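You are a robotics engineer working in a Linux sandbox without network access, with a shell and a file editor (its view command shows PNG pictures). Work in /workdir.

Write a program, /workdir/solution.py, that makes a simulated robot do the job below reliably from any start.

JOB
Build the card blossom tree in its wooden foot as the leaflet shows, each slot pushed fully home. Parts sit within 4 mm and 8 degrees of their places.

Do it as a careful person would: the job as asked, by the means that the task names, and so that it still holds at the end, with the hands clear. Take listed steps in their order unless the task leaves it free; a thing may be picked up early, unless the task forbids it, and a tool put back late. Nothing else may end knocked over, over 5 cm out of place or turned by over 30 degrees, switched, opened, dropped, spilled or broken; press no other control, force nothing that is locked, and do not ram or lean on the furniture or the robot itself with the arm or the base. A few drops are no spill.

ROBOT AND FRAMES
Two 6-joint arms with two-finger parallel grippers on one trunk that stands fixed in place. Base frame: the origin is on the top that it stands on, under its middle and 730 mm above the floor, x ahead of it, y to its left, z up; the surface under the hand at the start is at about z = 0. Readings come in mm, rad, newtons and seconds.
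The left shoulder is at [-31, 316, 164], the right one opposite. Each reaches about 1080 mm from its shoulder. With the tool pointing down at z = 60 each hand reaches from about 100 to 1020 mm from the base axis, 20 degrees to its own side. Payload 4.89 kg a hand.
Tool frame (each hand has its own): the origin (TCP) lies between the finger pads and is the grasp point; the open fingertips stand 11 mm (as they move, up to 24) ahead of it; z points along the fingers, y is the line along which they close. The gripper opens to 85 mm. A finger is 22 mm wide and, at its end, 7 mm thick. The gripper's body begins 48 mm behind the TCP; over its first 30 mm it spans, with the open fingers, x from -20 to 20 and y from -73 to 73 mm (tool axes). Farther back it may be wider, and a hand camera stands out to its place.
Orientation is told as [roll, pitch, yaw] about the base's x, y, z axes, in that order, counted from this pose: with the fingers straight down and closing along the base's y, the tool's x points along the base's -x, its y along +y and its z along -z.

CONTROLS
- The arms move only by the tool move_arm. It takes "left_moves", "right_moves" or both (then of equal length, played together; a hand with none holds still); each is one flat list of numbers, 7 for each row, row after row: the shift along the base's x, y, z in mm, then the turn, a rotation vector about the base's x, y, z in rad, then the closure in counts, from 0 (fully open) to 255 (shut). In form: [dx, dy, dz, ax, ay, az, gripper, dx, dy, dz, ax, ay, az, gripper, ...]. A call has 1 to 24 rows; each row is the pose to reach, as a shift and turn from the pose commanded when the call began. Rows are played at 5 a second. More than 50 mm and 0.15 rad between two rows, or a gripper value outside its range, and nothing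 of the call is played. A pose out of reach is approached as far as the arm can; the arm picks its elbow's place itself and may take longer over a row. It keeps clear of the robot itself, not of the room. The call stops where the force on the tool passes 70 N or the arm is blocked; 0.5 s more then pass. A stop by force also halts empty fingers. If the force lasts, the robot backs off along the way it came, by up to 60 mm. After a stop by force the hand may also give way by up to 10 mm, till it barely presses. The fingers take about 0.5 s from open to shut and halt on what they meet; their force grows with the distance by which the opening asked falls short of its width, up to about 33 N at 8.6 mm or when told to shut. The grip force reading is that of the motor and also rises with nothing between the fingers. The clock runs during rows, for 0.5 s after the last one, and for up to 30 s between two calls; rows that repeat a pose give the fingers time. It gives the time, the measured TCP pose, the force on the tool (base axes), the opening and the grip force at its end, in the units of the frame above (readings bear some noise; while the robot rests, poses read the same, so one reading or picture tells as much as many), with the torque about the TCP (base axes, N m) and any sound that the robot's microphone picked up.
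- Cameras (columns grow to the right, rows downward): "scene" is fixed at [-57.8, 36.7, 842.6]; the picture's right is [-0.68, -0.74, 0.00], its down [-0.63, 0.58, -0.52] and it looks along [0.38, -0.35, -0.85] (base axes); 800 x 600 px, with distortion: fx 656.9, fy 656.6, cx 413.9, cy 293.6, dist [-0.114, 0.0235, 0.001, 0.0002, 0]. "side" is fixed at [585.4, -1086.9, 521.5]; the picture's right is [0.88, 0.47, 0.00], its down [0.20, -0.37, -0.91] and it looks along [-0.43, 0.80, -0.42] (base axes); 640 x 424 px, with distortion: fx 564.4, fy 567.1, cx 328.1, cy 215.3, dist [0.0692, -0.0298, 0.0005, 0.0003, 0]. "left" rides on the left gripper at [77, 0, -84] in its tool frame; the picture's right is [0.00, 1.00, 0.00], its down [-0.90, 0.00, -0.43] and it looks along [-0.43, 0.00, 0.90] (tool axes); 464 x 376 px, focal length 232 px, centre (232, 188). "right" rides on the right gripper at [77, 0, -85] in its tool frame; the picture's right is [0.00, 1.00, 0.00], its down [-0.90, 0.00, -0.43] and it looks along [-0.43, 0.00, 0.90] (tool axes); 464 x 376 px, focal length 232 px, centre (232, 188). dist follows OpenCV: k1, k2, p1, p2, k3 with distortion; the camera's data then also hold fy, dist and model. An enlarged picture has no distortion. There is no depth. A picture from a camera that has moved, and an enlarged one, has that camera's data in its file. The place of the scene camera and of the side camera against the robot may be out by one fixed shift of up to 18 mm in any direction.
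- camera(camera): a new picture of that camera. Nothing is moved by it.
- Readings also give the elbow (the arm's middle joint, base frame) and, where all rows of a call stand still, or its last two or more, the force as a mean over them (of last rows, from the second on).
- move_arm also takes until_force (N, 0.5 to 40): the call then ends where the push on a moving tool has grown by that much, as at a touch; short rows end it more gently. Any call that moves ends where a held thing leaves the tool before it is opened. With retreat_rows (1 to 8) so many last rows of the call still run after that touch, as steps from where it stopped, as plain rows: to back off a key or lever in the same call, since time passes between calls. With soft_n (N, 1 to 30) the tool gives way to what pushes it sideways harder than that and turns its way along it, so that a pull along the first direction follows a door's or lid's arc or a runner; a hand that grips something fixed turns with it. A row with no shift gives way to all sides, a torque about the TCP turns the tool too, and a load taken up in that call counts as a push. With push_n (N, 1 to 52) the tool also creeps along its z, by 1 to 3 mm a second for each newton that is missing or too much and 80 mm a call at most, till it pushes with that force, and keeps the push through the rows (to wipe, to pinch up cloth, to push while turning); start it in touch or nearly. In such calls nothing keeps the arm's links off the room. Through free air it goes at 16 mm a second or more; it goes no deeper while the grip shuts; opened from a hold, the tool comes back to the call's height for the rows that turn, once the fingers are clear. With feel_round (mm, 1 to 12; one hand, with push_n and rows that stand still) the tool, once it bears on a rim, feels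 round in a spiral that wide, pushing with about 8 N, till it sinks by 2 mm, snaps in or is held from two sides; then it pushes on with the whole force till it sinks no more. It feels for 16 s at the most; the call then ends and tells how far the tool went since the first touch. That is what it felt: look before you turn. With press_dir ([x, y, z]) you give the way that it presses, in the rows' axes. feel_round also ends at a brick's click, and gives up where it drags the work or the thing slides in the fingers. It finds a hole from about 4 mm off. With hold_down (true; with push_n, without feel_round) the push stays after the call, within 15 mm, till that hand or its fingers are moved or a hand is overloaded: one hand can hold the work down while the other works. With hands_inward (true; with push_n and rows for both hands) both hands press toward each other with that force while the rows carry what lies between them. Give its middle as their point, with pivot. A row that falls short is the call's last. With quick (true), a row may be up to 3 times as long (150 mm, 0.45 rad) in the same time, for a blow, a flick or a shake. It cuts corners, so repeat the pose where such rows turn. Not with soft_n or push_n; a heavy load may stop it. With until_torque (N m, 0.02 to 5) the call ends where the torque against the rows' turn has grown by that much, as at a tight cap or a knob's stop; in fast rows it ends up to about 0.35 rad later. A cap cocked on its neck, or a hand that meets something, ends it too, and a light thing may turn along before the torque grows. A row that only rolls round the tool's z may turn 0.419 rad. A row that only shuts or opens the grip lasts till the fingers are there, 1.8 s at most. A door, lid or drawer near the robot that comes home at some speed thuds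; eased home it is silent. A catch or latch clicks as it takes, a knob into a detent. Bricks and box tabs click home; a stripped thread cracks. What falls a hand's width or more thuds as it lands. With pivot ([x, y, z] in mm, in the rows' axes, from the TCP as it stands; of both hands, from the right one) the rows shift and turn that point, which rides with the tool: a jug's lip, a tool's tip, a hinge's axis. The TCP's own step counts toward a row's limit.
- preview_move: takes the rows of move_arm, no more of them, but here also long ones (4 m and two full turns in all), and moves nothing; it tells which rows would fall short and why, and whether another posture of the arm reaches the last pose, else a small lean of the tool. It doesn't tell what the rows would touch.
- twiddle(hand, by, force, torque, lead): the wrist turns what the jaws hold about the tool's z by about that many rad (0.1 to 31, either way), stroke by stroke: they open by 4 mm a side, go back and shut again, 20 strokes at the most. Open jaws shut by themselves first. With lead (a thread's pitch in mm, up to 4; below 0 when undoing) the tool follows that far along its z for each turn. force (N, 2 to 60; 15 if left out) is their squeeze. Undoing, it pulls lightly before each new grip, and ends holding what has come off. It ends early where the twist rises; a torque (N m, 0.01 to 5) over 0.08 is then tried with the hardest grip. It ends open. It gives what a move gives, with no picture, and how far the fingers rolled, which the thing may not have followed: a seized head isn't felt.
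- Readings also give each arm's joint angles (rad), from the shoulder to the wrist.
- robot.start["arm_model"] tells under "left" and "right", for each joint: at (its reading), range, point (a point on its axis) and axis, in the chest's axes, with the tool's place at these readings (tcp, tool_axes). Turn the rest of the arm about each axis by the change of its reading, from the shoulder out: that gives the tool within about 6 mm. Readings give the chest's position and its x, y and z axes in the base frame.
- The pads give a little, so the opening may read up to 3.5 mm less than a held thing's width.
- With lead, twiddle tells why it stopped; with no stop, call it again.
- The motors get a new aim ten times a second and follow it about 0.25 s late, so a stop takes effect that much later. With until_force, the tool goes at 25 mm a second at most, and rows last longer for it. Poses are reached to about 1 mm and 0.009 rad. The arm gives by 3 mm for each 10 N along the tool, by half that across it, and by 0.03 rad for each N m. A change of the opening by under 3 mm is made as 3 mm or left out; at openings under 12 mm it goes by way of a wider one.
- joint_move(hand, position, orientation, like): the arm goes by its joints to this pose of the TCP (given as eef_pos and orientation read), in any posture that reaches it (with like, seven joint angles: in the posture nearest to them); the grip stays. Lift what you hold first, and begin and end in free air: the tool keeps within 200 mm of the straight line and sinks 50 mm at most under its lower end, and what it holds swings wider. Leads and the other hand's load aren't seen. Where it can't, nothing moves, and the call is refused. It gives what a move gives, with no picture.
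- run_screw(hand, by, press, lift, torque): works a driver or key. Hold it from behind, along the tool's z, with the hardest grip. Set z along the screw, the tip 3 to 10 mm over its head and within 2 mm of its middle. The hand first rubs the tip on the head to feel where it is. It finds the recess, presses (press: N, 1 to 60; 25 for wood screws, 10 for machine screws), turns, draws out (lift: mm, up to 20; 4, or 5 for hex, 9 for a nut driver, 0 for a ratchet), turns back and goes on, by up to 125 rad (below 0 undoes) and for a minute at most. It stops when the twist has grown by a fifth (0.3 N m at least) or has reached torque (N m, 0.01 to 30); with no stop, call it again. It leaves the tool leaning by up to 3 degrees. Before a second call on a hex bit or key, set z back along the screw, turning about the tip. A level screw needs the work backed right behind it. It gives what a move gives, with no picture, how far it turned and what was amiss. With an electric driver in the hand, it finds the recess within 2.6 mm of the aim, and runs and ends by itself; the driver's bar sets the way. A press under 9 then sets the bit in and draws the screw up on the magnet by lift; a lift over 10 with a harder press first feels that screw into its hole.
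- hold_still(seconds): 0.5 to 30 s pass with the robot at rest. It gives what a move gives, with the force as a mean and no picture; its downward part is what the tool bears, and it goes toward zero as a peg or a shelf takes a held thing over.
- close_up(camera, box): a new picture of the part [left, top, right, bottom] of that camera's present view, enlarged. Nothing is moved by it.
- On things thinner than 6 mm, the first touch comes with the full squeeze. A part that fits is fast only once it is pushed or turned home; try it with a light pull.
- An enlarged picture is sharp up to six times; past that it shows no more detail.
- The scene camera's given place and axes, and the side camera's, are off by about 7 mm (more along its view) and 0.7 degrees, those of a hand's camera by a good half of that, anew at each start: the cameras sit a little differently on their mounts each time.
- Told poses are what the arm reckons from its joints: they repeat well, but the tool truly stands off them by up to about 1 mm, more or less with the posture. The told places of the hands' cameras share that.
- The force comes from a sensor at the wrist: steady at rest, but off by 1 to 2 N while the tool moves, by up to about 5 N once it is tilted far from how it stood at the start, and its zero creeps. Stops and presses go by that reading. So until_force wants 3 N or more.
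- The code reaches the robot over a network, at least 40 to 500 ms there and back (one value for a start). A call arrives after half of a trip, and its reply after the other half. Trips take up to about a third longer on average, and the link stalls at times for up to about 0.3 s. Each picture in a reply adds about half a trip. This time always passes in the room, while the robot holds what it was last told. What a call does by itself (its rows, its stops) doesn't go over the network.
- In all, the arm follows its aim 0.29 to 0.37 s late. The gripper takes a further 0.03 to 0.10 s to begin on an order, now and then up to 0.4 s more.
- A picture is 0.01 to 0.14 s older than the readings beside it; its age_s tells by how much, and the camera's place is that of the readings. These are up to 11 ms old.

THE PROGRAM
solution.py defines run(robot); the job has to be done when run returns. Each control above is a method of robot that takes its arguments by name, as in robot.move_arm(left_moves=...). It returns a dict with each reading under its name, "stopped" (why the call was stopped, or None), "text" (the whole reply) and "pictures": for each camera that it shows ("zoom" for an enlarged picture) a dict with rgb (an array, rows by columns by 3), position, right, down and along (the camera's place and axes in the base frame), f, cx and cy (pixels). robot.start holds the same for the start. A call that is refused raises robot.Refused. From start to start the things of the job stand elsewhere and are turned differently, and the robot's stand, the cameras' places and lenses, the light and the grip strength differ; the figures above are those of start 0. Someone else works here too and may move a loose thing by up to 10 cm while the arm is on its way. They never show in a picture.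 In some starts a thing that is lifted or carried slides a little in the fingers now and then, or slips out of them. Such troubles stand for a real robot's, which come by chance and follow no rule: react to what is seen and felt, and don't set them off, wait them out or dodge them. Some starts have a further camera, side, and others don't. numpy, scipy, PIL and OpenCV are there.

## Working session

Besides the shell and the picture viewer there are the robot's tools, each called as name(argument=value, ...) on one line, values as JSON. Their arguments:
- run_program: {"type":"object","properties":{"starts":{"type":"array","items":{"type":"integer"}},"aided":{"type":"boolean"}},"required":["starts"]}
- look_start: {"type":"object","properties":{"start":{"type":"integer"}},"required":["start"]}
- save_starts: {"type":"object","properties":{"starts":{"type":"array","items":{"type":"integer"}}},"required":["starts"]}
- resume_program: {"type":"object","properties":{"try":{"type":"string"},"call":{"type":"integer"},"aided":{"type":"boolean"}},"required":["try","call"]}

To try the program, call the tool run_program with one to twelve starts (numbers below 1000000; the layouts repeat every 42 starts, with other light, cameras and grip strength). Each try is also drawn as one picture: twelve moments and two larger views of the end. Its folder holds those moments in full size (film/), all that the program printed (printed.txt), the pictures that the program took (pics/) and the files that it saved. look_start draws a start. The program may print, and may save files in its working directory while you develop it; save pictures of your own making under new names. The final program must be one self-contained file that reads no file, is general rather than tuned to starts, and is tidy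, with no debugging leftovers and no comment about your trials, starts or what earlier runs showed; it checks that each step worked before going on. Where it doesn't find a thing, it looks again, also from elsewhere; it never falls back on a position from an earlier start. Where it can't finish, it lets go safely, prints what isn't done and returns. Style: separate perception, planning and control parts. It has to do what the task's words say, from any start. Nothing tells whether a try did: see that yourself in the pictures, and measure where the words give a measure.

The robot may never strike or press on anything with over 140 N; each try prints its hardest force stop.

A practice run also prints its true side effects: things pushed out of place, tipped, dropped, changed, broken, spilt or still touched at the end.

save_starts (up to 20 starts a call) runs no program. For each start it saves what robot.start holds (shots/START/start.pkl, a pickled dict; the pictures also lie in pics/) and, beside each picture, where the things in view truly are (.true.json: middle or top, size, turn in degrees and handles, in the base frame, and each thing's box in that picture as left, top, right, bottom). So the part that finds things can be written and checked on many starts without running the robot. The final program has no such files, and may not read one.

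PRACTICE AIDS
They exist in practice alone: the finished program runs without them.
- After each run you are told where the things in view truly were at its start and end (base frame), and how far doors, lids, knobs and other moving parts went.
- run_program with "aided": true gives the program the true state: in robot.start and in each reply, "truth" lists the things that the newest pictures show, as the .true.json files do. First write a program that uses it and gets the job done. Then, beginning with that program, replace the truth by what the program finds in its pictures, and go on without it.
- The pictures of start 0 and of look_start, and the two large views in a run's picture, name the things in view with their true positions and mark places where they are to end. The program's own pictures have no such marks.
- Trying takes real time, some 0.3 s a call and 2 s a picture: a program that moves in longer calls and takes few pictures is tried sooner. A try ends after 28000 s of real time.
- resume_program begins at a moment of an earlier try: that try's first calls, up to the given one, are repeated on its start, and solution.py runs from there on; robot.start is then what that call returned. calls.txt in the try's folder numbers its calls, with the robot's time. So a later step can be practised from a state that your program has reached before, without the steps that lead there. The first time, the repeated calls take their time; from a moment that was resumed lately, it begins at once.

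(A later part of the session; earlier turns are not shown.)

```bash
cd /workdir; cat dev/src/60_paths.py dev/src/65_job_plan.py
```

```text
# ======================================================================================
# Planning: paths through free air
# ======================================================================================

TRAVEL_ROOM = 22.0
ROWS_PER_CALL = 23
JOINT_LEVERS = np.array([600.0, 700.0, 600.0, 400.0, 300.0, 150.0])


def joint_distance(a, b):
    """Roughly how far the hand travels between two sets of joint angles."""
    return np.linalg.norm((a - b) * JOINT_LEVERS, axis=-1)


def joint_line(a, b, step):
    return np.linspace(a, b, int(joint_distance(a, b) / step) + 2)


def held_parts(scene):
    return [arm.part for arm in scene.arms.values() if arm.part]


def shoulder_gaps(scene, hand, headings):
    """Gaps between the things on the table and the shoulder of an upright arm that swings round."""
    joints = np.c_[headings, np.tile(REST[1:], (len(headings), 1))]
    return scene.thing_gaps(link_spheres(hand, joints)[:, UPPER_LINKS], held_parts(scene)).min(1)


def find_route(scene, hand, goal):
    """Joint angles of the corners of a free path to the goal, or None."""
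    start = scene.arms[hand].joints
    ends = np.array([start, goal])
    end_tools = forward_kinematics(hand, ends)
    end_gaps = np.array(scene.clearances(hand, ends)) - 1
    if end_gaps[:, 1].min() < 0:
        return None
    end_gaps[0] = np.minimum(end_gaps[0], shoulder_gaps(scene, hand, np.linspace(*ends[:, 0], 60)).min() - 1)
    least_heading = JOINT_LOW[0] if scene.known else ends[:, 0].min() - 0.01

    def free(joints):
        """The room asked for grows from what there is at both ends to TRAVEL_ROOM."""
        tcp = forward_kinematics(hand, joints)[:, None, :3, 3]
        growth = np.array([0, 0.06, 0.06])[:, None, None] * np.linalg.norm(tcp - end_tools[:, :3, 3], axis=-1)
        wanted = np.minimum((end_gaps[:, None, :] + growth).min(-1), TRAVEL_ROOM)
        roomy = (np.array(scene.clearances(hand, joints)) >= wanted).all(0)
        return roomy & well_posed(joints) & (joints[:, 0] >= least_heading)

    raised = [shifted(tool, np.outer((50, 120, 220, 350), UP)) for tool in end_tools]
    raised, reached = inverse_kinematics(hand, np.concatenate(raised))
    drawn_in = [np.r_[end[0], REST[1:5], end[5]] for end in ends]
    helpers = np.concatenate([raised[reached], drawn_in])
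    random = np.random.default_rng(0)
    nodes, verdicts = ends, {}
    for spread in (0.15, 0.3, 0.5, 0.7):
        nodes = np.concatenate([nodes, helpers[free(helpers)]])
        route = shortest_route(nodes, verdicts, lambda a, b: free(joint_line(a, b, 14.0)).all())
        if route is not None:
            return route
        helpers = nodes[random.integers(len(nodes), size=30)] + random.normal(0, spread, (30, 6))
    return None


def shortest_route(nodes, verdicts, passable):
    """Shortest way from node 0 to node 1. Only edges of promising routes are checked."""
    lengths = joint_distance(nodes[:, None], nodes) + 100
    for _ in range(150):
        for (a, b), verdict in verdicts.items():
            if not verdict:
                lengths[a, b] = lengths[b, a] = np.inf
        distances, previous = dijkstra(lengths, indices=1, return_predecessors=True)
        if np.isinf(distances[0]):
            return None
        route = [0]
        while route[-1] != 1:
            route.append(previous[route[-1]])
        for edge in zip(route, route[1:]):
            if edge not in verdicts:
                verdicts[edge] = passable(nodes[edge[0]], nodes[edge[1]])
            if not verdicts[edge]:
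                break
        else:
            return nodes[route]
    return None


def route_legs(scene, hand, route):
    """A route as legs of tool poses at even times: slower where it is tight, and eased at both ends."""
    for a, b in zip(route, route[1:]):
        joints = joint_line(a, b, 10.0)
        tools = forward_kinematics(hand, joints)
        stride = np.clip(1.6 * np.min(scene.clearances(hand, joints)[1:], axis=0), 18, 46)[1:]
        shifts, turns = np.array([gap(*pair) for pair in zip(tools, tools[1:])]).T
        swings = np.abs(joints[1] - joints[0]).max()
        times = np.r_[0, np.cumsum(np.maximum(np.maximum(shifts / stride, turns / 0.125), swings / 0.15))]
        legs = int(times[-1] / (ROWS_PER_CALL - 3)) + 1
        count = int(times[-1] / legs) + 3
        speeds = np.minimum(1, 0.36 * np.minimum(np.arange(count) + 1, count - np.arange(count)))
        for leg in range(legs):
            moments = (leg + np.cumsum(speeds) / speeds.sum()) * times[-1] / legs
            shares = np.interp(moments, times, np.linspace(0, 1, len(times)))
            yield forward_kinematics(hand, a + np.outer(shares, b - a))


def viewing_tool(target, distance, azimuth, slope):
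    """Tool pose whose camera looks at the target along an azimuth; slope is its angle from straight down."""
    camera = level_pose(target[0], target[1], azimuth, target[2]) @ pose(turn=(0, -slope, 0))
    camera = camera @ np.array([[0, 1, 0, 0], [1, 0, 0, 0], [0, 0, -1, distance], [0, 0, 0, 1]])
    return camera @ inverse(CAMERA_MOUNT)


def reachable(scene, hand, tool, room=TRAVEL_ROOM):
    """Whether a hand can stand at this pose with room around it."""
    heading = lowest_heading(scene, hand) if scene.known else scene.arms[hand].joints[0]
    gaps = passage([scene], hand, [tool], heading)
    return gaps.size > 0 and gaps[1:].min() >= room


# ======================================================================================
# Planning: which hand takes which part, and how
# ======================================================================================

WORK_OPENING = 17.0
PUSH_OPENING = 52.0
LEAST_ROOM = np.array([8.0, 2.0, 2.0])
GOOD_ROOM = np.array([22.0, 6.5, 8.0])
HOVER_ROOM = 18.0
PUSH_LEAD = 8.0
FOOT_SHIFTS = (22.0, 33.0, 43.0, 65.0, 90.0)
DRAG_SHIFT = 40.0
SHIFT_COST = 10.0
WAITING_COST = 4.0


@dataclass(frozen=True, eq=False)
class Grasp:
    """The tool's pose in the frame of a part, and how awkward that is."""
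    tool: np.ndarray
    cost: float


@dataclass(frozen=True)
class Pick:
    hand: str
    part: str
    grasp: Grasp


@dataclass(frozen=True)
class Place:
    hand: str
    part: str
    on: str
    seat: np.ndarray


@dataclass(frozen=True)
class PushFoot:
    """Shifts the foot with the spread fingertips; tool and shift are in the foot's frame."""
    hand: str
    tool: np.ndarray
    shift: np.ndarray


@dataclass(frozen=True)
class Drag:
    """Shifts the stand or a rack by a part that sits in it; the shift is in the frame of the stand or rack."""
    hand: str
    part: str
    grasp: Grasp
    shift: np.ndarray


def grasps_round(spots, steepest):
    """Grasps that lean in a part's plane. A spot is (x, z, how far the fingertips pass it, cost)."""
    grasps = []
    for x, z, depth, cost in spots:
        for lean, roll in itertools.product(range(-steepest, steepest + 1, 15), (0, np.pi)):
            frame = pose((x, 0, z), (0, np.radians(lean), 0)) @ TOOL_DOWN
            grasps.append(Grasp(frame @ pose((0, 0, depth - FINGERTIP), (0, 0, roll)), cost + (lean / 20) ** 2))
    return sorted(grasps, key=lambda grasp: grasp.cost)


BRANCH_SPOTS = [(55, 153, 12, 6), (-55, 153, 12, 6), (105, 113, 12, 14), (-105, 113, 12, 14)]
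GRASPS = {"short": grasps_round([(0, 118, 12, 0)] + BRANCH_SPOTS, 60),
          "tall": grasps_round([(0, 193, 12, 0)] + BRANCH_SPOTS, 60),
          "disc": grasps_round([(0, 0, -5, 0)], 60)}


@functools.lru_cache(maxsize=None)
def lowest_heading(scene, hand):
    """How far an arm can swing outward from rest before its shoulder meets something."""
    headings = np.linspace(REST[0], JOINT_LOW[0], 120)
    blocked = shoulder_gaps(scene, hand, headings) < LEAST_ROOM[0]
    return headings[np.argmax(blocked)] if blocked.any() else JOINT_LOW[0]


def cost_of(option):
    return option[0]


def passage(scenes, hand, tools, heading, touching=()):
    """Gaps (3, n) in all these scenes along a line of tool poses, as far as the arm can follow it."""
    joints, reached = inverse_kinematics(hand, tools)
    reached &= joints[:, 0] > heading
    reached[1:] &= np.abs(np.diff(joints, axis=0)).max(1) < 0.3
    joints = joints[np.logical_and.accumulate(reached)]
    gaps = np.full((3, len(joints)), FAR)
    for scene in scenes:
        if len(joints):
            gaps = np.minimum(gaps, scene.clearances(hand, joints, touching, alone=True))
        roomy = np.logical_and.accumulate((gaps >= LEAST_ROOM[:, None]).all(0))
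        joints, gaps = joints[roomy], gaps[:, roomy]
    return gaps


def tightness(gaps):
    return 6 * (np.maximum(1 - gaps.min(1) / GOOD_ROOM, 0) ** 2).sum()


def in_view(tools, point):
    """From which tool poses a point lies well within the picture of the hand's camera."""
    cameras = tools @ CAMERA_MOUNT
    local = ((point - cameras[:, :3, 3])[:, None, :] @ cameras[:, :3, :3])[:, 0]
    return (np.abs(local[:, :2]) * CAMERA_FOCAL < 0.42 * CAMERA_SIZE * local[:, 2:]).all(1)


def crosses_short_card(thing):
    return thing.kind == "tall" and thing.on == "foot"


def freeing_rise(thing):
    """The lift that takes a seated part well clear of its seat."""
    return 150.0 if crosses_short_card(thing) else 45.0


@functools.lru_cache(maxsize=None)
def plausible_grasps(scene, hand, name):
    """The grasps with which a hand can stand at a seated part, and can see the seat from above."""
    thing = scene.things[name]
    grasps = GRASPS[thing.kind]
    tools = thing.pose @ np.array([grasp.tool for grasp in grasps])
    joints, good = inverse_kinematics(hand, tools)
    good &= in_view(tools, thing.pose[:3, 3] - freeing_rise(thing) * UP)
    good &= joints[:, 0] > lowest_heading(scene, hand)
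    if good.any():
        gaps = scene.with_arm(hand, opening=WORK_OPENING).clearances(hand, joints[good], alone=True)
        good[good] = (np.array(gaps) >= LEAST_ROOM[:, None]).all(0)
    return set(itertools.compress(grasps, good))


@functools.lru_cache(maxsize=None)
def access(scene, hand, name, grasp):
    """Cost of taking a seated part out, or of putting it in, and the height to hover over its seat."""
    thing = scene.things[name]
    first = round(freeing_rise(thing) / 15)
    rises = 15.0 * np.arange(first + 7)
    tools = shifted(thing.pose @ grasp.tool, np.outer(rises, UP))
    scenes = scene.with_arm(hand, opening=WORK_OPENING), scene.taken(hand, name, inverse(grasp.tool))
    supports = (thing.on, "short") if crosses_short_card(thing) else (thing.on,)
    gaps = passage(scenes, hand, tools, lowest_heading(scene, hand), supports)
    if gaps.shape[1] <= first:
        return np.inf, None
    room = np.minimum(gaps[1:, first:].min(0), HOVER_ROOM)
    hover = first + np.argmax(room > room.max() - 2)
    return tightness(gaps[:, :hover + 1]), rises[hover]


def best_transfer(source, target, hand, name, limit=np.inf):
    """Cost and grasp for taking a part from its seat in one scene to its seat in another."""
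    arm = source.arms[hand]
    if arm.part == name:
        return access(target, hand, name, Grasp(inverse(arm.hold), 0.0))[0], None
    if arm.part or source.things[name].on in HANDS:
        return np.inf, None
    best = None
    for grasp in GRASPS[source.things[name].kind]:
        if grasp.cost >= limit:
            break
        if not all(grasp in plausible_grasps(scene, hand, name) for scene in (source, target)):
            continue
        cost = grasp.cost + access(source, hand, name, grasp)[0]
        if cost < limit:
            cost += access(target, hand, name, grasp)[0]
        if cost < limit:
            limit, best = cost, grasp
    return (limit if best else np.inf), best


def carry(source, target, hand, name, limit=np.inf):
    """Cost and steps for one part, from where it is in one scene to its seat in another."""
    cost, grasp = best_transfer(source, target, hand, name, limit)
    on = target.things[name].on
    place = Place(hand, name, on, inverse(target.things[on].pose) @ target.things[name].pose)
    return cost, ([Pick(hand, name, grasp), place] if grasp else [place])


def cheapest_carry(source, targets, hands, name, limit=np.inf):
    best = (np.inf, [])
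    for hand, target in itertools.product(hands, targets):
        option = carry(source, target, hand, name, min(limit, best[0]))
        if option[0] < best[0]:
            best = option
    return best


def quarter_in_foot(scene, card):
    return round(wrap(yaw_of(scene.things[card].pose) - yaw_of(scene.things["foot"].pose)) / (np.pi / 2))


def plan_cards(scene, quarter, limit):
    """Cost and steps for the cards that are not in the foot yet; quarter tells the short card's slot."""
    if scene.things["tall"].on == "foot":
        return 0.0, []
    started = scene.things["short"].on == "foot"
    halves = [scene] if started else [scene.seated("short", "foot", foot_seat(quarter + turn)) for turn in (0, 2)]
    trees = [halves[0].seated("tall", "foot", foot_seat(quarter + turn)) for turn in (1, 3)]
    if started:
        return cheapest_carry(scene, trees, HANDS, "tall", limit)
    cost, short = cheapest_carry(scene, halves, HANDS, "short", limit)
    more, tall = cheapest_carry(halves[0], trees, HANDS, "tall", limit - cost)
    best = (cost + more, short + tall)
    if scene.things["tall"].on != "stand":
        return best
    # The short card in the foot can bar the way back to the stand: then both are taken out first.
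    no_short, no_tall = scene.without("short"), scene.without("tall")
    halves = [half.without("tall") for half in halves]
    for hand, tall_first in itertools.product(HANDS, (False, True)):
        room = min(limit, best[0]) - WAITING_COST
        cost, tall = cheapest_carry(scene if tall_first else no_short, trees, [hand], "tall", room)
        more, short = cheapest_carry(no_tall if tall_first else scene, halves, [OTHER[hand]], "short", room - cost)
        if cost + more < room:
            picks = tall[:1] + short[:-1] if tall_first else short[:-1] + tall[:1]
            best = (cost + more + WAITING_COST, picks + short[-1:] + tall[-1:])
    return best


def open_tips(scene):
    """The tips without a disc, in the leaflet's order."""
    def filled(tip):
        place = apply(scene.things[tip.card].pose, tip.seat()[:3, 3])
        return any(thing.on == tip.card and np.linalg.norm(thing.pose[:3, 3] - place) < 15
                   for thing in scene.things.values())
    return [tip for tip in TIPS if not filled(tip)]


def plan_disc(scene, tip):
    """Cost and steps for one tip. Each hand favours the discs on its own side."""
    best = (np.inf, [])
    discs = [name for name, thing in scene.things.items() if thing.colour == tip.colour and thing.on not in CARDS]
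    discs = [name for name in discs if name in held_parts(scene)] or discs
    for hand, handicap in zip(HANDS, (0.0, 1.5)):
        for name in sorted(discs, key=lambda name: scene.things[name].pose[1, 3] * MIRROR[hand][1]):
            targets = [scene.seated(name, tip.card, tip.seat() @ level_pose(0, 0, turn)) for turn in (0, np.pi)]
            cost, steps = cheapest_carry(scene, targets, [hand], name, best[0] - handicap - 0.5)
            if cost + handicap < best[0]:
                best = (cost + handicap, steps)
    return best


def after(scene, steps):
    """The scene once these parts are in their seats."""
    for step in steps:
        if isinstance(step, Place):
            scene = scene.seated(step.part, step.on, step.seat)
    return scene


def plan_discs(scene, limit=np.inf):
    """Cost and steps for the open tips. A tip that the others bar is served first among its colour."""
    tips = open_tips(scene)
    for _ in range(4):
        cost, steps = 0.0, []
        for tip in tips:
            more, disc_steps = plan_disc(after(scene, steps), tip)
            cost, steps = cost + more, steps + disc_steps
            if cost >= limit:
                break
        else:
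            return cost, steps
        first = [other.colour for other in tips].index(tip.colour)
        if np.isfinite(cost) or tips[first] == tip:
            break
        tips.insert(first, tips.pop(tips.index(tip)))
    return np.inf, []


def slides_freely(scene, name, shift):
    """Whether a thing on the table can be shifted without meeting another."""
    group, moved = scene.group(name), scene.moved(name, scene.things[name].pose @ pose(shift))
    outline, _ = sample_outline(SHAPES[name].footprint[:, :2], 12.0)
    parts = [(name, np.c_[outline, np.tile((20.0, 2.0), (len(outline), 1))])]
    parts += [(part, moved.things[part].shape.spheres()) for part in group if part != name]
    spheres = np.concatenate([placed_spheres(moved.things[part].pose[None], local)[0] for part, local in parts])
    robot = np.concatenate([MAST_SPHERES] + [fixed_spheres(hand) for hand in HANDS])
    return min(moved.thing_gaps(spheres, group).min(), sphere_gaps(spheres, robot).min()) > 5


def push_line(scene, push):
    """Tool poses from over the foot's side, down beside it and on to the end of the push."""
    foot = scene.things["foot"].pose
    way = foot[:3, :3] @ unit(push.shift) * (np.linalg.norm(push.shift) + PUSH_LEAD)
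    return shifted(foot @ push.tool, np.array([60 * UP, 0 * UP, way]))


def shift_cost(distance):
    """Things should stay near their places, so a long shift is the last resort."""
    return SHIFT_COST + distance / 10 + 3 * max(distance - 45, 0)


def foot_pushes(scene):
    """For each shift of the foot, the cost and step of the best way to push it, and the scene after it."""
    heading = {hand: lowest_heading(scene, hand) for hand in HANDS if scene.arms[hand].part is None}
    for distance, quarter in itertools.product(FOOT_SHIFTS, range(4)):
        side = level_pose(0, 0, quarter * np.pi / 2)
        shift = side[:3, 0] * distance
        if not slides_freely(scene, "foot", shift):
            continue
        moved = scene.moved("foot", scene.things["foot"].pose @ pose(shift))
        options = []
        for hand, lean, roll in itertools.product(heading, np.radians((0, 15, -15, 30)), (0, np.pi)):
            offset = SHAPES["foot"].half[0] + 11.5 + PUSH_LEAD + max(0, 20 * np.tan(lean))
            tool = side @ pose((-offset, 0, 14), (0, lean, 0)) @ TOOL_DOWN @ pose((0, 0, -20), (0, 0, roll))
            push = PushFoot(hand, tool, shift)
            high, low, end = push_line(scene, push)
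            legs = ((scene, [high, blend(high, low, 0.5), low]),
                    (moved.without("foot"), [low, blend(low, end, 0.5), end, shifted(end, 60 * UP)]))
            gaps = np.hstack([passage([then.with_arm(hand, opening=PUSH_OPENING)], hand, tools, heading[hand])
                              for then, tools in legs])
            if gaps.shape[1] == 7:
                options.append((shift_cost(distance) + 4 * abs(lean) + tightness(gaps), [push], moved))
        if options:
            yield min(options, key=cost_of)


def drags(scene, name, angles):
    """For each direction, the cost and step of the best way to drag a stand or rack, and the scene after it."""
    handles = [part for part, thing in scene.things.items() if thing.on == name and part != "short"]
    for angle in angles:
        shift = DRAG_SHIFT * np.array([np.cos(angle), np.sin(angle), 0])
        if not handles or not slides_freely(scene, name, shift):
            continue
        moved = scene.moved(name, scene.things[name].pose @ pose(shift))
        leading = max(handles, key=lambda part: scene.things[part].pose[:3, 3] @ scene.things[name].pose[:3, :3] @ shift)
        options = [best_transfer(scene, moved, hand, leading, 6.0) + (hand,) for hand in HANDS]
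        cost, grasp, hand = min(options, key=cost_of)
        if grasp:
            yield shift_cost(DRAG_SHIFT) + cost / 2, [Drag(hand, leading, grasp, shift)], moved


def free_rack(scene, rack):
    """Steps after which each disc of a rack can be taken, and the scene after them."""
    def open_to_a_hand(then):
        return all(any(np.isfinite(best_transfer(then, then, hand, disc)[0]) for hand in HANDS)
                   for disc in then.group(rack) if disc != rack)

    if not open_to_a_hand(scene):
        for _, steps, dragged in drags(scene, rack, (np.pi / 2, -np.pi / 2)):
            if open_to_a_hand(dragged):
                return steps, dragged
    return [], scene


def with_cards_in(scene, quarter):
    """The scene as it will be once both cards are in the foot."""
    for turn, card in enumerate(CARDS):
        if scene.things[card].on != "foot":
            scene = scene.seated(card, "foot", foot_seat(quarter + turn))
    return scene


def plan_job(scene, shiftable):
    """The steps that finish the tree, or None. The things in shiftable are shifted if they stand too tight."""
    best_cost, best_steps, best_scene = 1000.0, None, None
    opening = []
    for rack in sorted(shiftable & set(RACKS)):
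        steps, scene = free_rack(scene, rack)
        opening += steps
    quarters = [quarter_in_foot(scene, "short")] if scene.things["short"].on == "foot" else [0, 1]

    def foot_options():
        yield 0.0, [], scene
        if "foot" in shiftable and best_cost > 2 * SHIFT_COST:
            yield from sorted(foot_pushes(scene), key=cost_of)

    def stand_options(pushed, spent):
        yield 0.0, [], pushed
        if "stand" in shiftable and best_cost - spent > 2 * SHIFT_COST:
            yield from drags(pushed, "stand", np.arange(8) * np.pi / 4)

    for push_cost, push, pushed in foot_options():
        for quarter in quarters if push_cost < best_cost else ():
            spent = push_cost + plan_discs(with_cards_in(pushed, quarter), best_cost - push_cost)[0]
            if spent >= best_cost:
                continue
            for drag_cost, drag, dragged in stand_options(pushed, spent):
                card_cost, cards = plan_cards(dragged, quarter, best_cost - spent - drag_cost)
                if spent + drag_cost + card_cost < best_cost:
                    best_cost, best_steps = spent + drag_cost + card_cost, opening + push + drag + cards
                    best_scene = after(dragged, cards)
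    if best_steps is not None:
        best_steps += plan_discs(best_scene)[1]
    for cached in (access, plausible_grasps, lowest_heading):
        cached.cache_clear()
    return best_cost, best_steps
```

```bash
cd /workdir; cat dev/src/70_control.py dev/src/80_job.py; cat dev/t_plan.py dev/common.py dev/build.sh
```

```text
# ======================================================================================
# Control
# ======================================================================================

FULL_OPENING = 85.0
LEAST_HELD_WIDTH = 1.0


class Lost(Trouble):
    """The part is no longer between the fingers."""


class Arms:
    """Moves the arms and grippers, and keeps the latest readings."""

    def __init__(self, robot):
        self.robot = robot
        self.reading = robot.start
        self.closure = dict.fromkeys(HANDS, 0)
        self.holding = dict.fromkeys(HANDS, False)

    def tool(self, hand):
        turn = Rotation.from_euler("xyz", self.reading[f"{hand}_orientation"]).as_rotvec()
        return pose(self.reading[f"{hand}_eef_pos"], turn) @ TOOL_DOWN

    def joints(self, hand):
        return inverse_kinematics(hand, self.tool(hand))[0][0]

    def force(self, hand):
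        return np.array(self.reading[f"{hand}_contact_force"], float)

    def width(self, hand):
        return self.reading[f"{hand}_width"]

    def play(self, hand, tools, until_force=None):
        """Moves the tool through these poses in one call. Tells whether it ended early at a touch."""
        origin = self.tool(hand)
        rows = [np.r_[tool[:3, 3] - origin[:3, 3], turn_between(origin, tool), self.closure[hand]] for tool in tools]
        guard = {"until_force": until_force} if until_force else {}
        try:
            self.reading = self.robot.move_arm(**{f"{hand}_moves": np.ravel(rows).tolist()}, **guard)
        except self.robot.Refused as refusal:
            raise Trouble(f"a move was refused: {refusal}")
        if self.holding[hand] and self.width(hand) < LEAST_HELD_WIDTH:
            self.holding[hand] = False
            raise Lost(f"the part slipped out of the {hand} hand")
        stopped = self.reading["stopped"]
        if stopped and guard and "as much as was asked" in stopped:
            return True
        if stopped:
            raise Trouble(f"the {hand} arm was stopped: {stopped}")
        if gap(self.tool(hand), tools[-1])[0] > 20:
            raise Trouble(f"the {hand} arm fell short of its aim")
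        return False

    def slide(self, hand, target, stride=12.0, until_force=None):
        """Moves the tool in a straight line. Tells whether it ended early at a touch."""
        origin = self.tool(hand)
        distance, angle = gap(origin, target)
        count = int(max(distance / stride, angle / 0.06)) + 1
        tools = [blend(origin, target, (row + 1) / count) for row in range(count)]
        return any(self.play(hand, tools[first:first + ROWS_PER_CALL], until_force)
                   for first in range(0, count, ROWS_PER_CALL))

    def settle(self, hand, target):
        """Brings the tool to a pose close by, as exactly as the readings tell."""
        for _ in range(3):
            distance, angle = gap(self.tool(hand), target)
            if distance < 0.25 and angle < 0.002:
                return
            self.slide(hand, target, stride=6.0)

    def open(self, hand, opening):
        self.holding[hand] = False
        closure = round(255 * (1 - opening / FULL_OPENING))
        if closure != self.closure[hand]:
            self.closure[hand] = closure
            self.play(hand, [self.tool(hand)] * 2)

    def grip(self, hand):
        """Shuts the fingers. Tells whether they hold something as thick as a card."""
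        self.open(hand, 0.0)
        self.holding[hand] = LEAST_HELD_WIDTH < self.width(hand) < CARD_THICKNESS + 1.5
        return self.holding[hand]


# ======================================================================================
# The job
# ======================================================================================

SURVEY_VIEWS = [((280, 20, 0), 500, -0.5, 0.3), ((300, -280, 0), 560, -0.9, 0.42),
                ((270, -500, 0), 640, -1.95, 0.62), ((230, -230, 0), 560, -2.6, 0.45)]


class Changed(Trouble):
    """Things are no longer where the plan has them."""


class Job:
    def __init__(self, robot):
        self.arms = Arms(robot)
        self.sight = Sight(robot)
        self.table = Scene({}, {hand: ArmState(self.arms.joints(hand)) for hand in HANDS}, known=False)
        self.shiftable = {"foot", "stand", *RACKS}
        self.calibrated = set()

    @property
    def scene(self):
        """The table as last seen, with the arms as they stand now."""
        scene = self.table
        for hand in HANDS:
            scene = scene.with_arm(hand, joints=self.arms.joints(hand), opening=max(self.arms.width(hand), 3.0))
        return scene

    # Getting about

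    def go(self, hand, joints):
        route = find_route(self.scene, hand, joints)
        if route is None:
            raise Trouble(f"no free path for the {hand} arm")
        for leg in route_legs(self.scene, hand, route):
            self.arms.play(hand, leg)

    def rest(self, hand):
        if joint_distance(self.arms.joints(hand)[:5].tolist() + [0], REST) > 60:
            self.go(hand, np.r_[REST[:5], np.clip(self.arms.joints(hand)[5], -1.5, 1.5)])

    def travel(self, hand, tool):
        self.rest(OTHER[hand])
        joints, reached = inverse_kinematics(hand, tool)
        if not reached[0]:
            raise Trouble(f"a pose is out of the {hand} arm's reach")
        self.go(hand, joints[0])

    # Looking

    def survey(self):
        for hand in HANDS:
            self.arms.slide(hand, shifted(self.arms.tool(hand), 150 * UP), stride=30)
            self.arms.open(hand, WORK_OPENING)
        self.rest("left")
        pictures = []
        for view in SURVEY_VIEWS:
            self.travel("left", viewing_tool(*view))
            pictures.append(self.sight.picture(self.scene, "left"))
            pictures.append(self.sight.picture(self.scene, "left", zoom=1.6))
        self.table = self.sight.find_all(self.scene, pictures)

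    def calibrate(self, hand):
        things = self.table.things
        middle = 0.65 * things["foot"].pose[:3, 3] + 0.35 * things["rack5"].pose[:3, 3] + 30 * UP
        pictures = []
        for index, azimuth in enumerate(np.radians(np.arange(-150, 151, 60))):
            for distance in ((240, 300, 380, 450), (380, 450, 300))[index % 2]:
                tool = viewing_tool(middle, distance, azimuth, 0.45)
                if reachable(self.scene, hand, tool):
                    self.travel(hand, tool)
                    pictures.append(self.sight.picture(self.scene, hand))
                    break
        self.table = self.sight.calibrate(self.scene, hand, pictures)
        self.calibrated.add(hand)

    def look(self, hand, name):
        root = self.table.root(name)
        before = self.table.things[name].pose
        self.table = self.sight.refine(self.scene, root, [self.sight.picture(self.scene, hand, root)])
        distance, angle = gap(before, self.table.things[name].pose)
        if distance > 8 or angle > 0.1:
            raise Changed(f"the {root} has moved")

    # Steps

    def hover_height(self, scene, hand, name, grasp):
        rise = access(scene, hand, name, grasp)[1]
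        if rise is None:
            raise Changed(f"no room at the seat of {name}")
        return rise

    def take_hold(self, hand, name, grasp):
        """Shuts the fingers on a seated part, and tells the height that frees it."""
        rise = self.hover_height(self.scene, hand, name, grasp)
        self.arms.open(hand, WORK_OPENING)
        self.travel(hand, shifted(self.table.things[name].pose @ grasp.tool, rise * UP))
        self.look(hand, name)
        low = self.table.things[name].pose @ grasp.tool
        self.arms.settle(hand, shifted(low, rise * UP))
        if self.arms.slide(hand, low, stride=5.0, until_force=6):
            raise Trouble(f"the fingers met something on their way to {name}")
        self.arms.settle(hand, low)
        if not self.arms.grip(hand):
            raise Trouble(f"the fingers missed {name}")
        return rise

    def pick(self, step):
        rise = self.take_hold(step.hand, step.part, step.grasp)
        self.table = self.table.taken(step.hand, step.part, inverse(step.grasp.tool))
        self.arms.slide(step.hand, shifted(self.arms.tool(step.hand), rise * UP), stride=8.0)

    def place(self, step):
        hand = step.hand
        grasp = Grasp(inverse(self.table.arms[hand].hold), 0.0)

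        def seat_tool():
            return self.table.things[step.on].pose @ step.seat @ grasp.tool

        rise = self.hover_height(self.scene.seated(step.part, step.on, step.seat), hand, step.part, grasp)
        self.travel(hand, shifted(seat_tool(), rise * UP))
        self.look(hand, step.on)
        self.arms.settle(hand, shifted(seat_tool(), rise * UP))
        self.insert(hand, seat_tool(), rise)
        self.arms.open(hand, WORK_OPENING)
        self.table = self.table.seated(step.part, step.on, step.seat)
        self.arms.slide(hand, shifted(self.arms.tool(hand), rise * UP), stride=10.0)

    def insert(self, hand, low, rise):
        unloaded = self.arms.force(hand)
        touched = self.arms.slide(hand, shifted(low, 27 * UP), stride=4.0, until_force=5)
        touched = touched or self.arms.slide(hand, shifted(low, -2 * UP), stride=2.0, until_force=5)
        left = self.arms.tool(hand)[2, 3] - low[2, 3]
        print("in", round(left, 1), end="; ")
        if left > 7:
            self.arms.slide(hand, shifted(low, rise * UP), stride=8.0)
            raise Trouble("the part bears on the rim of its slot")

    def push_foot(self, step):
        hand = step.hand
        self.shiftable.discard("foot")
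        self.arms.open(hand, PUSH_OPENING)
        self.travel(hand, push_line(self.table, step)[0])
        self.look(hand, "foot")
        high, low, end = push_line(self.table, step)
        self.arms.settle(hand, high)
        if self.arms.slide(hand, low, stride=5.0, until_force=6):
            raise Trouble("the fingers met something on their way to the foot's side")
        self.arms.slide(hand, end, stride=4.0, until_force=30)
        self.table = self.table.moved("foot", self.table.things["foot"].pose @ pose(step.shift))
        back = blend(end, low, PUSH_LEAD / gap(low, end)[0])
        self.arms.slide(hand, back)
        self.arms.slide(hand, shifted(back, 60 * UP))
        self.look(hand, "foot")

    def drag(self, step):
        hand, root = step.hand, self.table.root(step.part)
        self.shiftable.discard(root)
        rise = self.take_hold(hand, step.part, step.grasp)
        frame = self.table.things[root].pose
        self.arms.slide(hand, shifted(self.arms.tool(hand), 1.5 * UP))
        self.arms.slide(hand, shifted(self.arms.tool(hand), frame[:3, :3] @ step.shift), stride=3.0, until_force=12)
        self.table = self.table.moved(root, frame @ pose(step.shift))
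        self.arms.open(hand, WORK_OPENING)
        self.arms.slide(hand, shifted(self.arms.tool(hand), rise * UP), stride=10.0)
        self.look(hand, step.part)

    def perform(self, step):
        {Pick: self.pick, Place: self.place, PushFoot: self.push_foot, Drag: self.drag}[type(step)](step)

    def recover(self):
        for hand in HANDS:
            part = self.table.arms[hand].part
            if part and not self.arms.holding[hand]:
                self.table = self.table.with_thing(part, self.sight.last_seat[part]).with_arm(hand, part=None, hold=None)
            if not self.arms.holding[hand]:
                self.arms.open(hand, WORK_OPENING)
            if self.arms.tool(hand)[2, 3] < 300:
                self.arms.slide(hand, shifted(self.arms.tool(hand), 20 * UP))

    def build(self):
        self.survey()
        for _ in range(6):
            try:
                cost, steps = plan_job(self.scene, self.shiftable)
                if steps is None:
                    print("no plan")
                    return
                for hand in {step.hand for step in steps} - self.calibrated:
                    self.calibrate(hand)
                for step in steps:
                    self.perform(step)
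                break
            except Trouble as trouble:
                print("trouble:", trouble)
                self.recover()
        for azimuth in (-0.8, -2.4, 0.8):
            tool = viewing_tool(self.table.things["foot"].pose[:3, 3] + 140 * UP, 330, azimuth, 0.8)
            if reachable(self.scene, "left", tool):
                self.travel("left", tool)
                self.look("left", "foot")
        for hand in HANDS:
            self.rest(hand)


def run(robot):
    Job(robot).build()
from common import *
S=load_src('[1-46]*.py'); from S import *
def gname(g,kind):
    T=g.tool; tip=apply(T,[0,0,12 if kind!='disc' else 29]); lean=round(np.degrees(np.arctan2(-T[0,2],-T[2,2])))
    return (f'{round(tip[0])}/' if round(tip[0]) else '')+(f'{lean}' if lean else '')
def desc(sc,steps):
    o=[]
    for st in steps:
        h=st.hand[0].upper()
        if isinstance(st,Pick): k=sc.things[st.part].kind; o.append(h+(k[0] if k!='disc' else '')+gname(st.grasp,k))
        elif isinstance(st,Place): o.append('.' if sc.things[st.part].kind!='disc' else '')
        else: o.append(f'{h}:{type(st).__name__}{st.shift[:2].round()}')
    return ' '.join(x for x in o if x)
if __name__=='__main__':
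  for s in (map(int,sys.argv[1:]) if len(sys.argv)>1 else LAYOUTS):
    sc,d=true_scene(S,s); t=time.time()
    c,steps=plan_job(sc,{'foot','stand','rack5','rack4'}); steps=steps or []
    print(s,'%.1f (%.0fs)'%(c,time.time()-t),desc(sc,steps),flush=True)
import sys,pickle,glob,json,os,time
def load_src(pat='[1-9]*.py'):
    g={}
    src=''.join(open(f).read() for f in sorted(glob.glob('/workdir/dev/src/'+pat)))
    open('/tmp/_src.py','w').write(src)
    import importlib.util
    spec=importlib.util.spec_from_file_location('S','/tmp/_src.py'); m=importlib.util.module_from_spec(spec); sys.modules['S']=m; spec.loader.exec_module(m); return m
def truth(s):
    th={}
    for f in glob.glob(f'/workdir/shots/{s}/pics/*.true.json'):
        for t in json.load(open(f))['things']:
            th[(t['name'],tuple(t['centre']))]=t
    return list(th.values())
LAYOUTS=[s for s in range(42) if s!=36]
def true_scene(S,s):
    np=S.np
    th=truth(s); d=pickle.load(open(f'/workdir/shots/{s}/start.pkl','rb'))
    g=lambda n:[t for t in th if t['name']==n]
    P=lambda t,dy=0:S.level_pose(t['centre'][0],t['centre'][1],np.radians(t['yaw']+dy))
    T={}
    T['foot']=S.Thing('foot',P(g('tree foot')[0]))
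    a,b=g('short trunk card')[0],g('tall trunk card')[0]
    c=(np.array(a['centre'])+b['centre'])/2; st=S.level_pose(c[0],c[1],np.radians(a['yaw']))
    T['stand']=S.Thing('stand',st); T['short']=S.Thing('short',st@S.stand_seat(0),'stand'); T['tall']=S.Thing('tall',st@S.stand_seat(1),'stand')
    ds=g('blossom disc'); ds.sort(key=lambda t:0)
    groups=[]
    for t in ds:
        for gr in groups:
            if any(np.linalg.norm(np.array(t['centre'])-u['centre'])<45 for u in gr): gr.append(t);break
        else: groups.append([t])
    while len(groups)>2:
        for i,j in S.itertools.combinations(range(len(groups)),2):
            if any(np.linalg.norm(np.array(t['centre'])-u['centre'])<45 for u in groups[i] for t in groups[j]): groups[i]+=groups.pop(j);break
    for gr in groups:
        r='rack%d'%len(gr); c=np.mean([t['centre'] for t in gr],0); rp=S.level_pose(c[0],c[1],np.radians(gr[0]['yaw']))
        T[r]=S.Thing(r,rp)
        for i in range(len(gr)): T[f'{r}.{i}']=S.Thing('disc',rp@S.rack_seat(r,i),r,{5:['pink','white','white','pink','yellow'],4:['white','pink','pink','white']}[len(gr)][i])
    L=[t for t in g('leaflet') if t['centre'][1]<200] or [{'centre':[560,-300],'yaw':-90}]
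    T['leaflet']=S.Thing('leaflet',P(L[0],90))
    return S.Scene(T,{h:S.ArmState(np.delete(d['arm_model'][h]['at'],2)) for h in S.HANDS}),d
def log_scene(S,e):
    return S.Scene({n:S.Thing(*t) for n,t in e['things'].items()},{h:S.ArmState(*a) for h,a in e['arms'].items()})
#!/bin/sh
# usage: build.sh [extra files appended]
cd /workdir/dev; cat src/[1-9]*.py "$@" > /workdir/solution.py
```

```bash
cd /workdir/dev; export OMP_NUM_THREADS=1 OPENBLAS_NUM_THREADS=1; (python t_plan.py $(seq 0 20) > /tmp/plan_a.txt 2>&1 &) ; timeout 560 python t_plan.py $(seq 21 35) 37 38 39 40 41 > /tmp/plan_b.txt 2>&1; sleep 5; cat /tmp/plan_a.txt /tmp/plan_b.txt
```

```text
0 89.9 (30s) L:PushFoot[ -0. -65.] Rs30 . Rt . L L-15 L15 L15 L L15 L15 L L-15
1 15.7 (6s) Ls-55/-30 . Rt . R L L L L L L L L
2 1000.0 (2s) 
3 10.1 (4s) Ls-30 . Rt . L15 L15 L-15 L L L L15 L15 L
4 1000.0 (10s) 
5 23.7 (17s) L:PushFoot[ -0. -33.] Rs-30 . Rt . L15 L15 L L L L L L15 L
6 16.0 (4s) Rs30 . Rt-45 . L L15 L-30 L-15 L L L15 L L
7 12.1 (3s) Rs30 . Rt . L L L-15 L-15 L L L L15 L-30
8 175.6 (24s) L:PushFoot[ 0. 90.] Rs30 . Lt-55/-45 . L15 L L-15 L-15 L L L15 L-15 L
9 13.4 (5s) Ls-30 . Rt . L15 L15 L R-30 L L L15 L15 L
10 11.8 (4s) Rs30 . Rt . L15 L L L-15 L L L15 L-15 L
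11 11.1 (5s) Ls-30 . Rt . L15 L15 L-15 L-15 L L L15 L15 L-15
12 18.3 (5s) Ls-55/-30 . Rt . L15 L15 L-30 L-15 L L L L15 L
13 9.1 (6s) Ls-30 . Lt . L15 L15 L L L L L L15 L
14 9.3 (5s) Ls-30 . Rt . L15 L15 L-15 L-15 L L L L15 L
15 9.0 (4s) Ls-30 . Rt . L L L-15 L L L L L-15 L
16 10.1 (7s) Ls-30 . Rt . L15 L15 L-15 L-15 L L L15 L15 L
17 9.4 (5s) Ls-30 . Rt . L L15 L L-15 L L L L L-15
18 11.7 (6s) Ls-30 . Rt . L15 L15 L L L15 L15 L-15 L-15 L
19 12.2 (6s) Ls-30 . Lt-15 . L-15 L-15 R-30 L-15 L L L L L
20 18.9 (5s) Rs30 . Rt . L15 R-15 R L15 L15 R R L15 L-30
21 10.5 (4s) Ls-30 . Rt . L15 L15 L L-15 L L L-15 L-15 L
22 1000.0 (5s) 
23 31.9 (30s) Lt-105/-45 Rs . . L L L-15 L-15 L L L-15 L-15 L-15
24 96.5 (20s) L:PushFoot[ -0. -65.] Ls-55/-30 . Rt-15 . L15 L15 L-30 L-15 L L L15 L15 L
25 13.0 (3s) Rs30 . Rt . R L15 L L R L L L15 L-15
26 14.5 (4s) Rs-30 . Rt . L15 R-15 L L-15 L R L15 L-15 L-15
27 9.4 (5s) L:Drag[ 0. 40.] Ls-30 . Rt . L15 L15 L-15 L L L L L15 L
28 11.7 (5s) Ls-30 . Lt-15 . L15 L L-30 L-15 L L L15 L L
29 9.2 (4s) Ls-30 . Rt . L L-15 L L-15 L L L L L-15
30 9.1 (6s) Ls30 . Rt . L15 L15 L L L L L L15 L
31 1000.0 (7s) 
32 10.4 (5s) Ls-30 . Rt-15 . L15 L15 L L15 L L L L15 L
33 12.3 (5s) Rs-30 . Rt . L15 R-15 L15 L L L15 L L-15 L
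34 9.9 (5s) Ls-30 . Lt-15 . L15 L15 L L-15 L L L L15 L
35 42.9 (82s) R:Drag[28. 28.] Rs30 . Lt-55/-30 . L-15 L L L L L-15 L-15 L45 L
37 26.6 (26s) L:PushFoot[22.  0.] Rs15 . Rt . L15 R-15 L15 L L L15 L-15 L-15 L
38 9.3 (4s) Ls-30 . Rt . L15 L L L-15 L L L L15 L
39 11.5 (5s) Ls-30 . Rt-15 . L15 L L-15 L-15 L L L15 L-15 L
40 1000.0 (3s) 
41 10.1 (5s) Ls-30 . Rt . L15 L15 L-15 L-15 L L L L15 L
```

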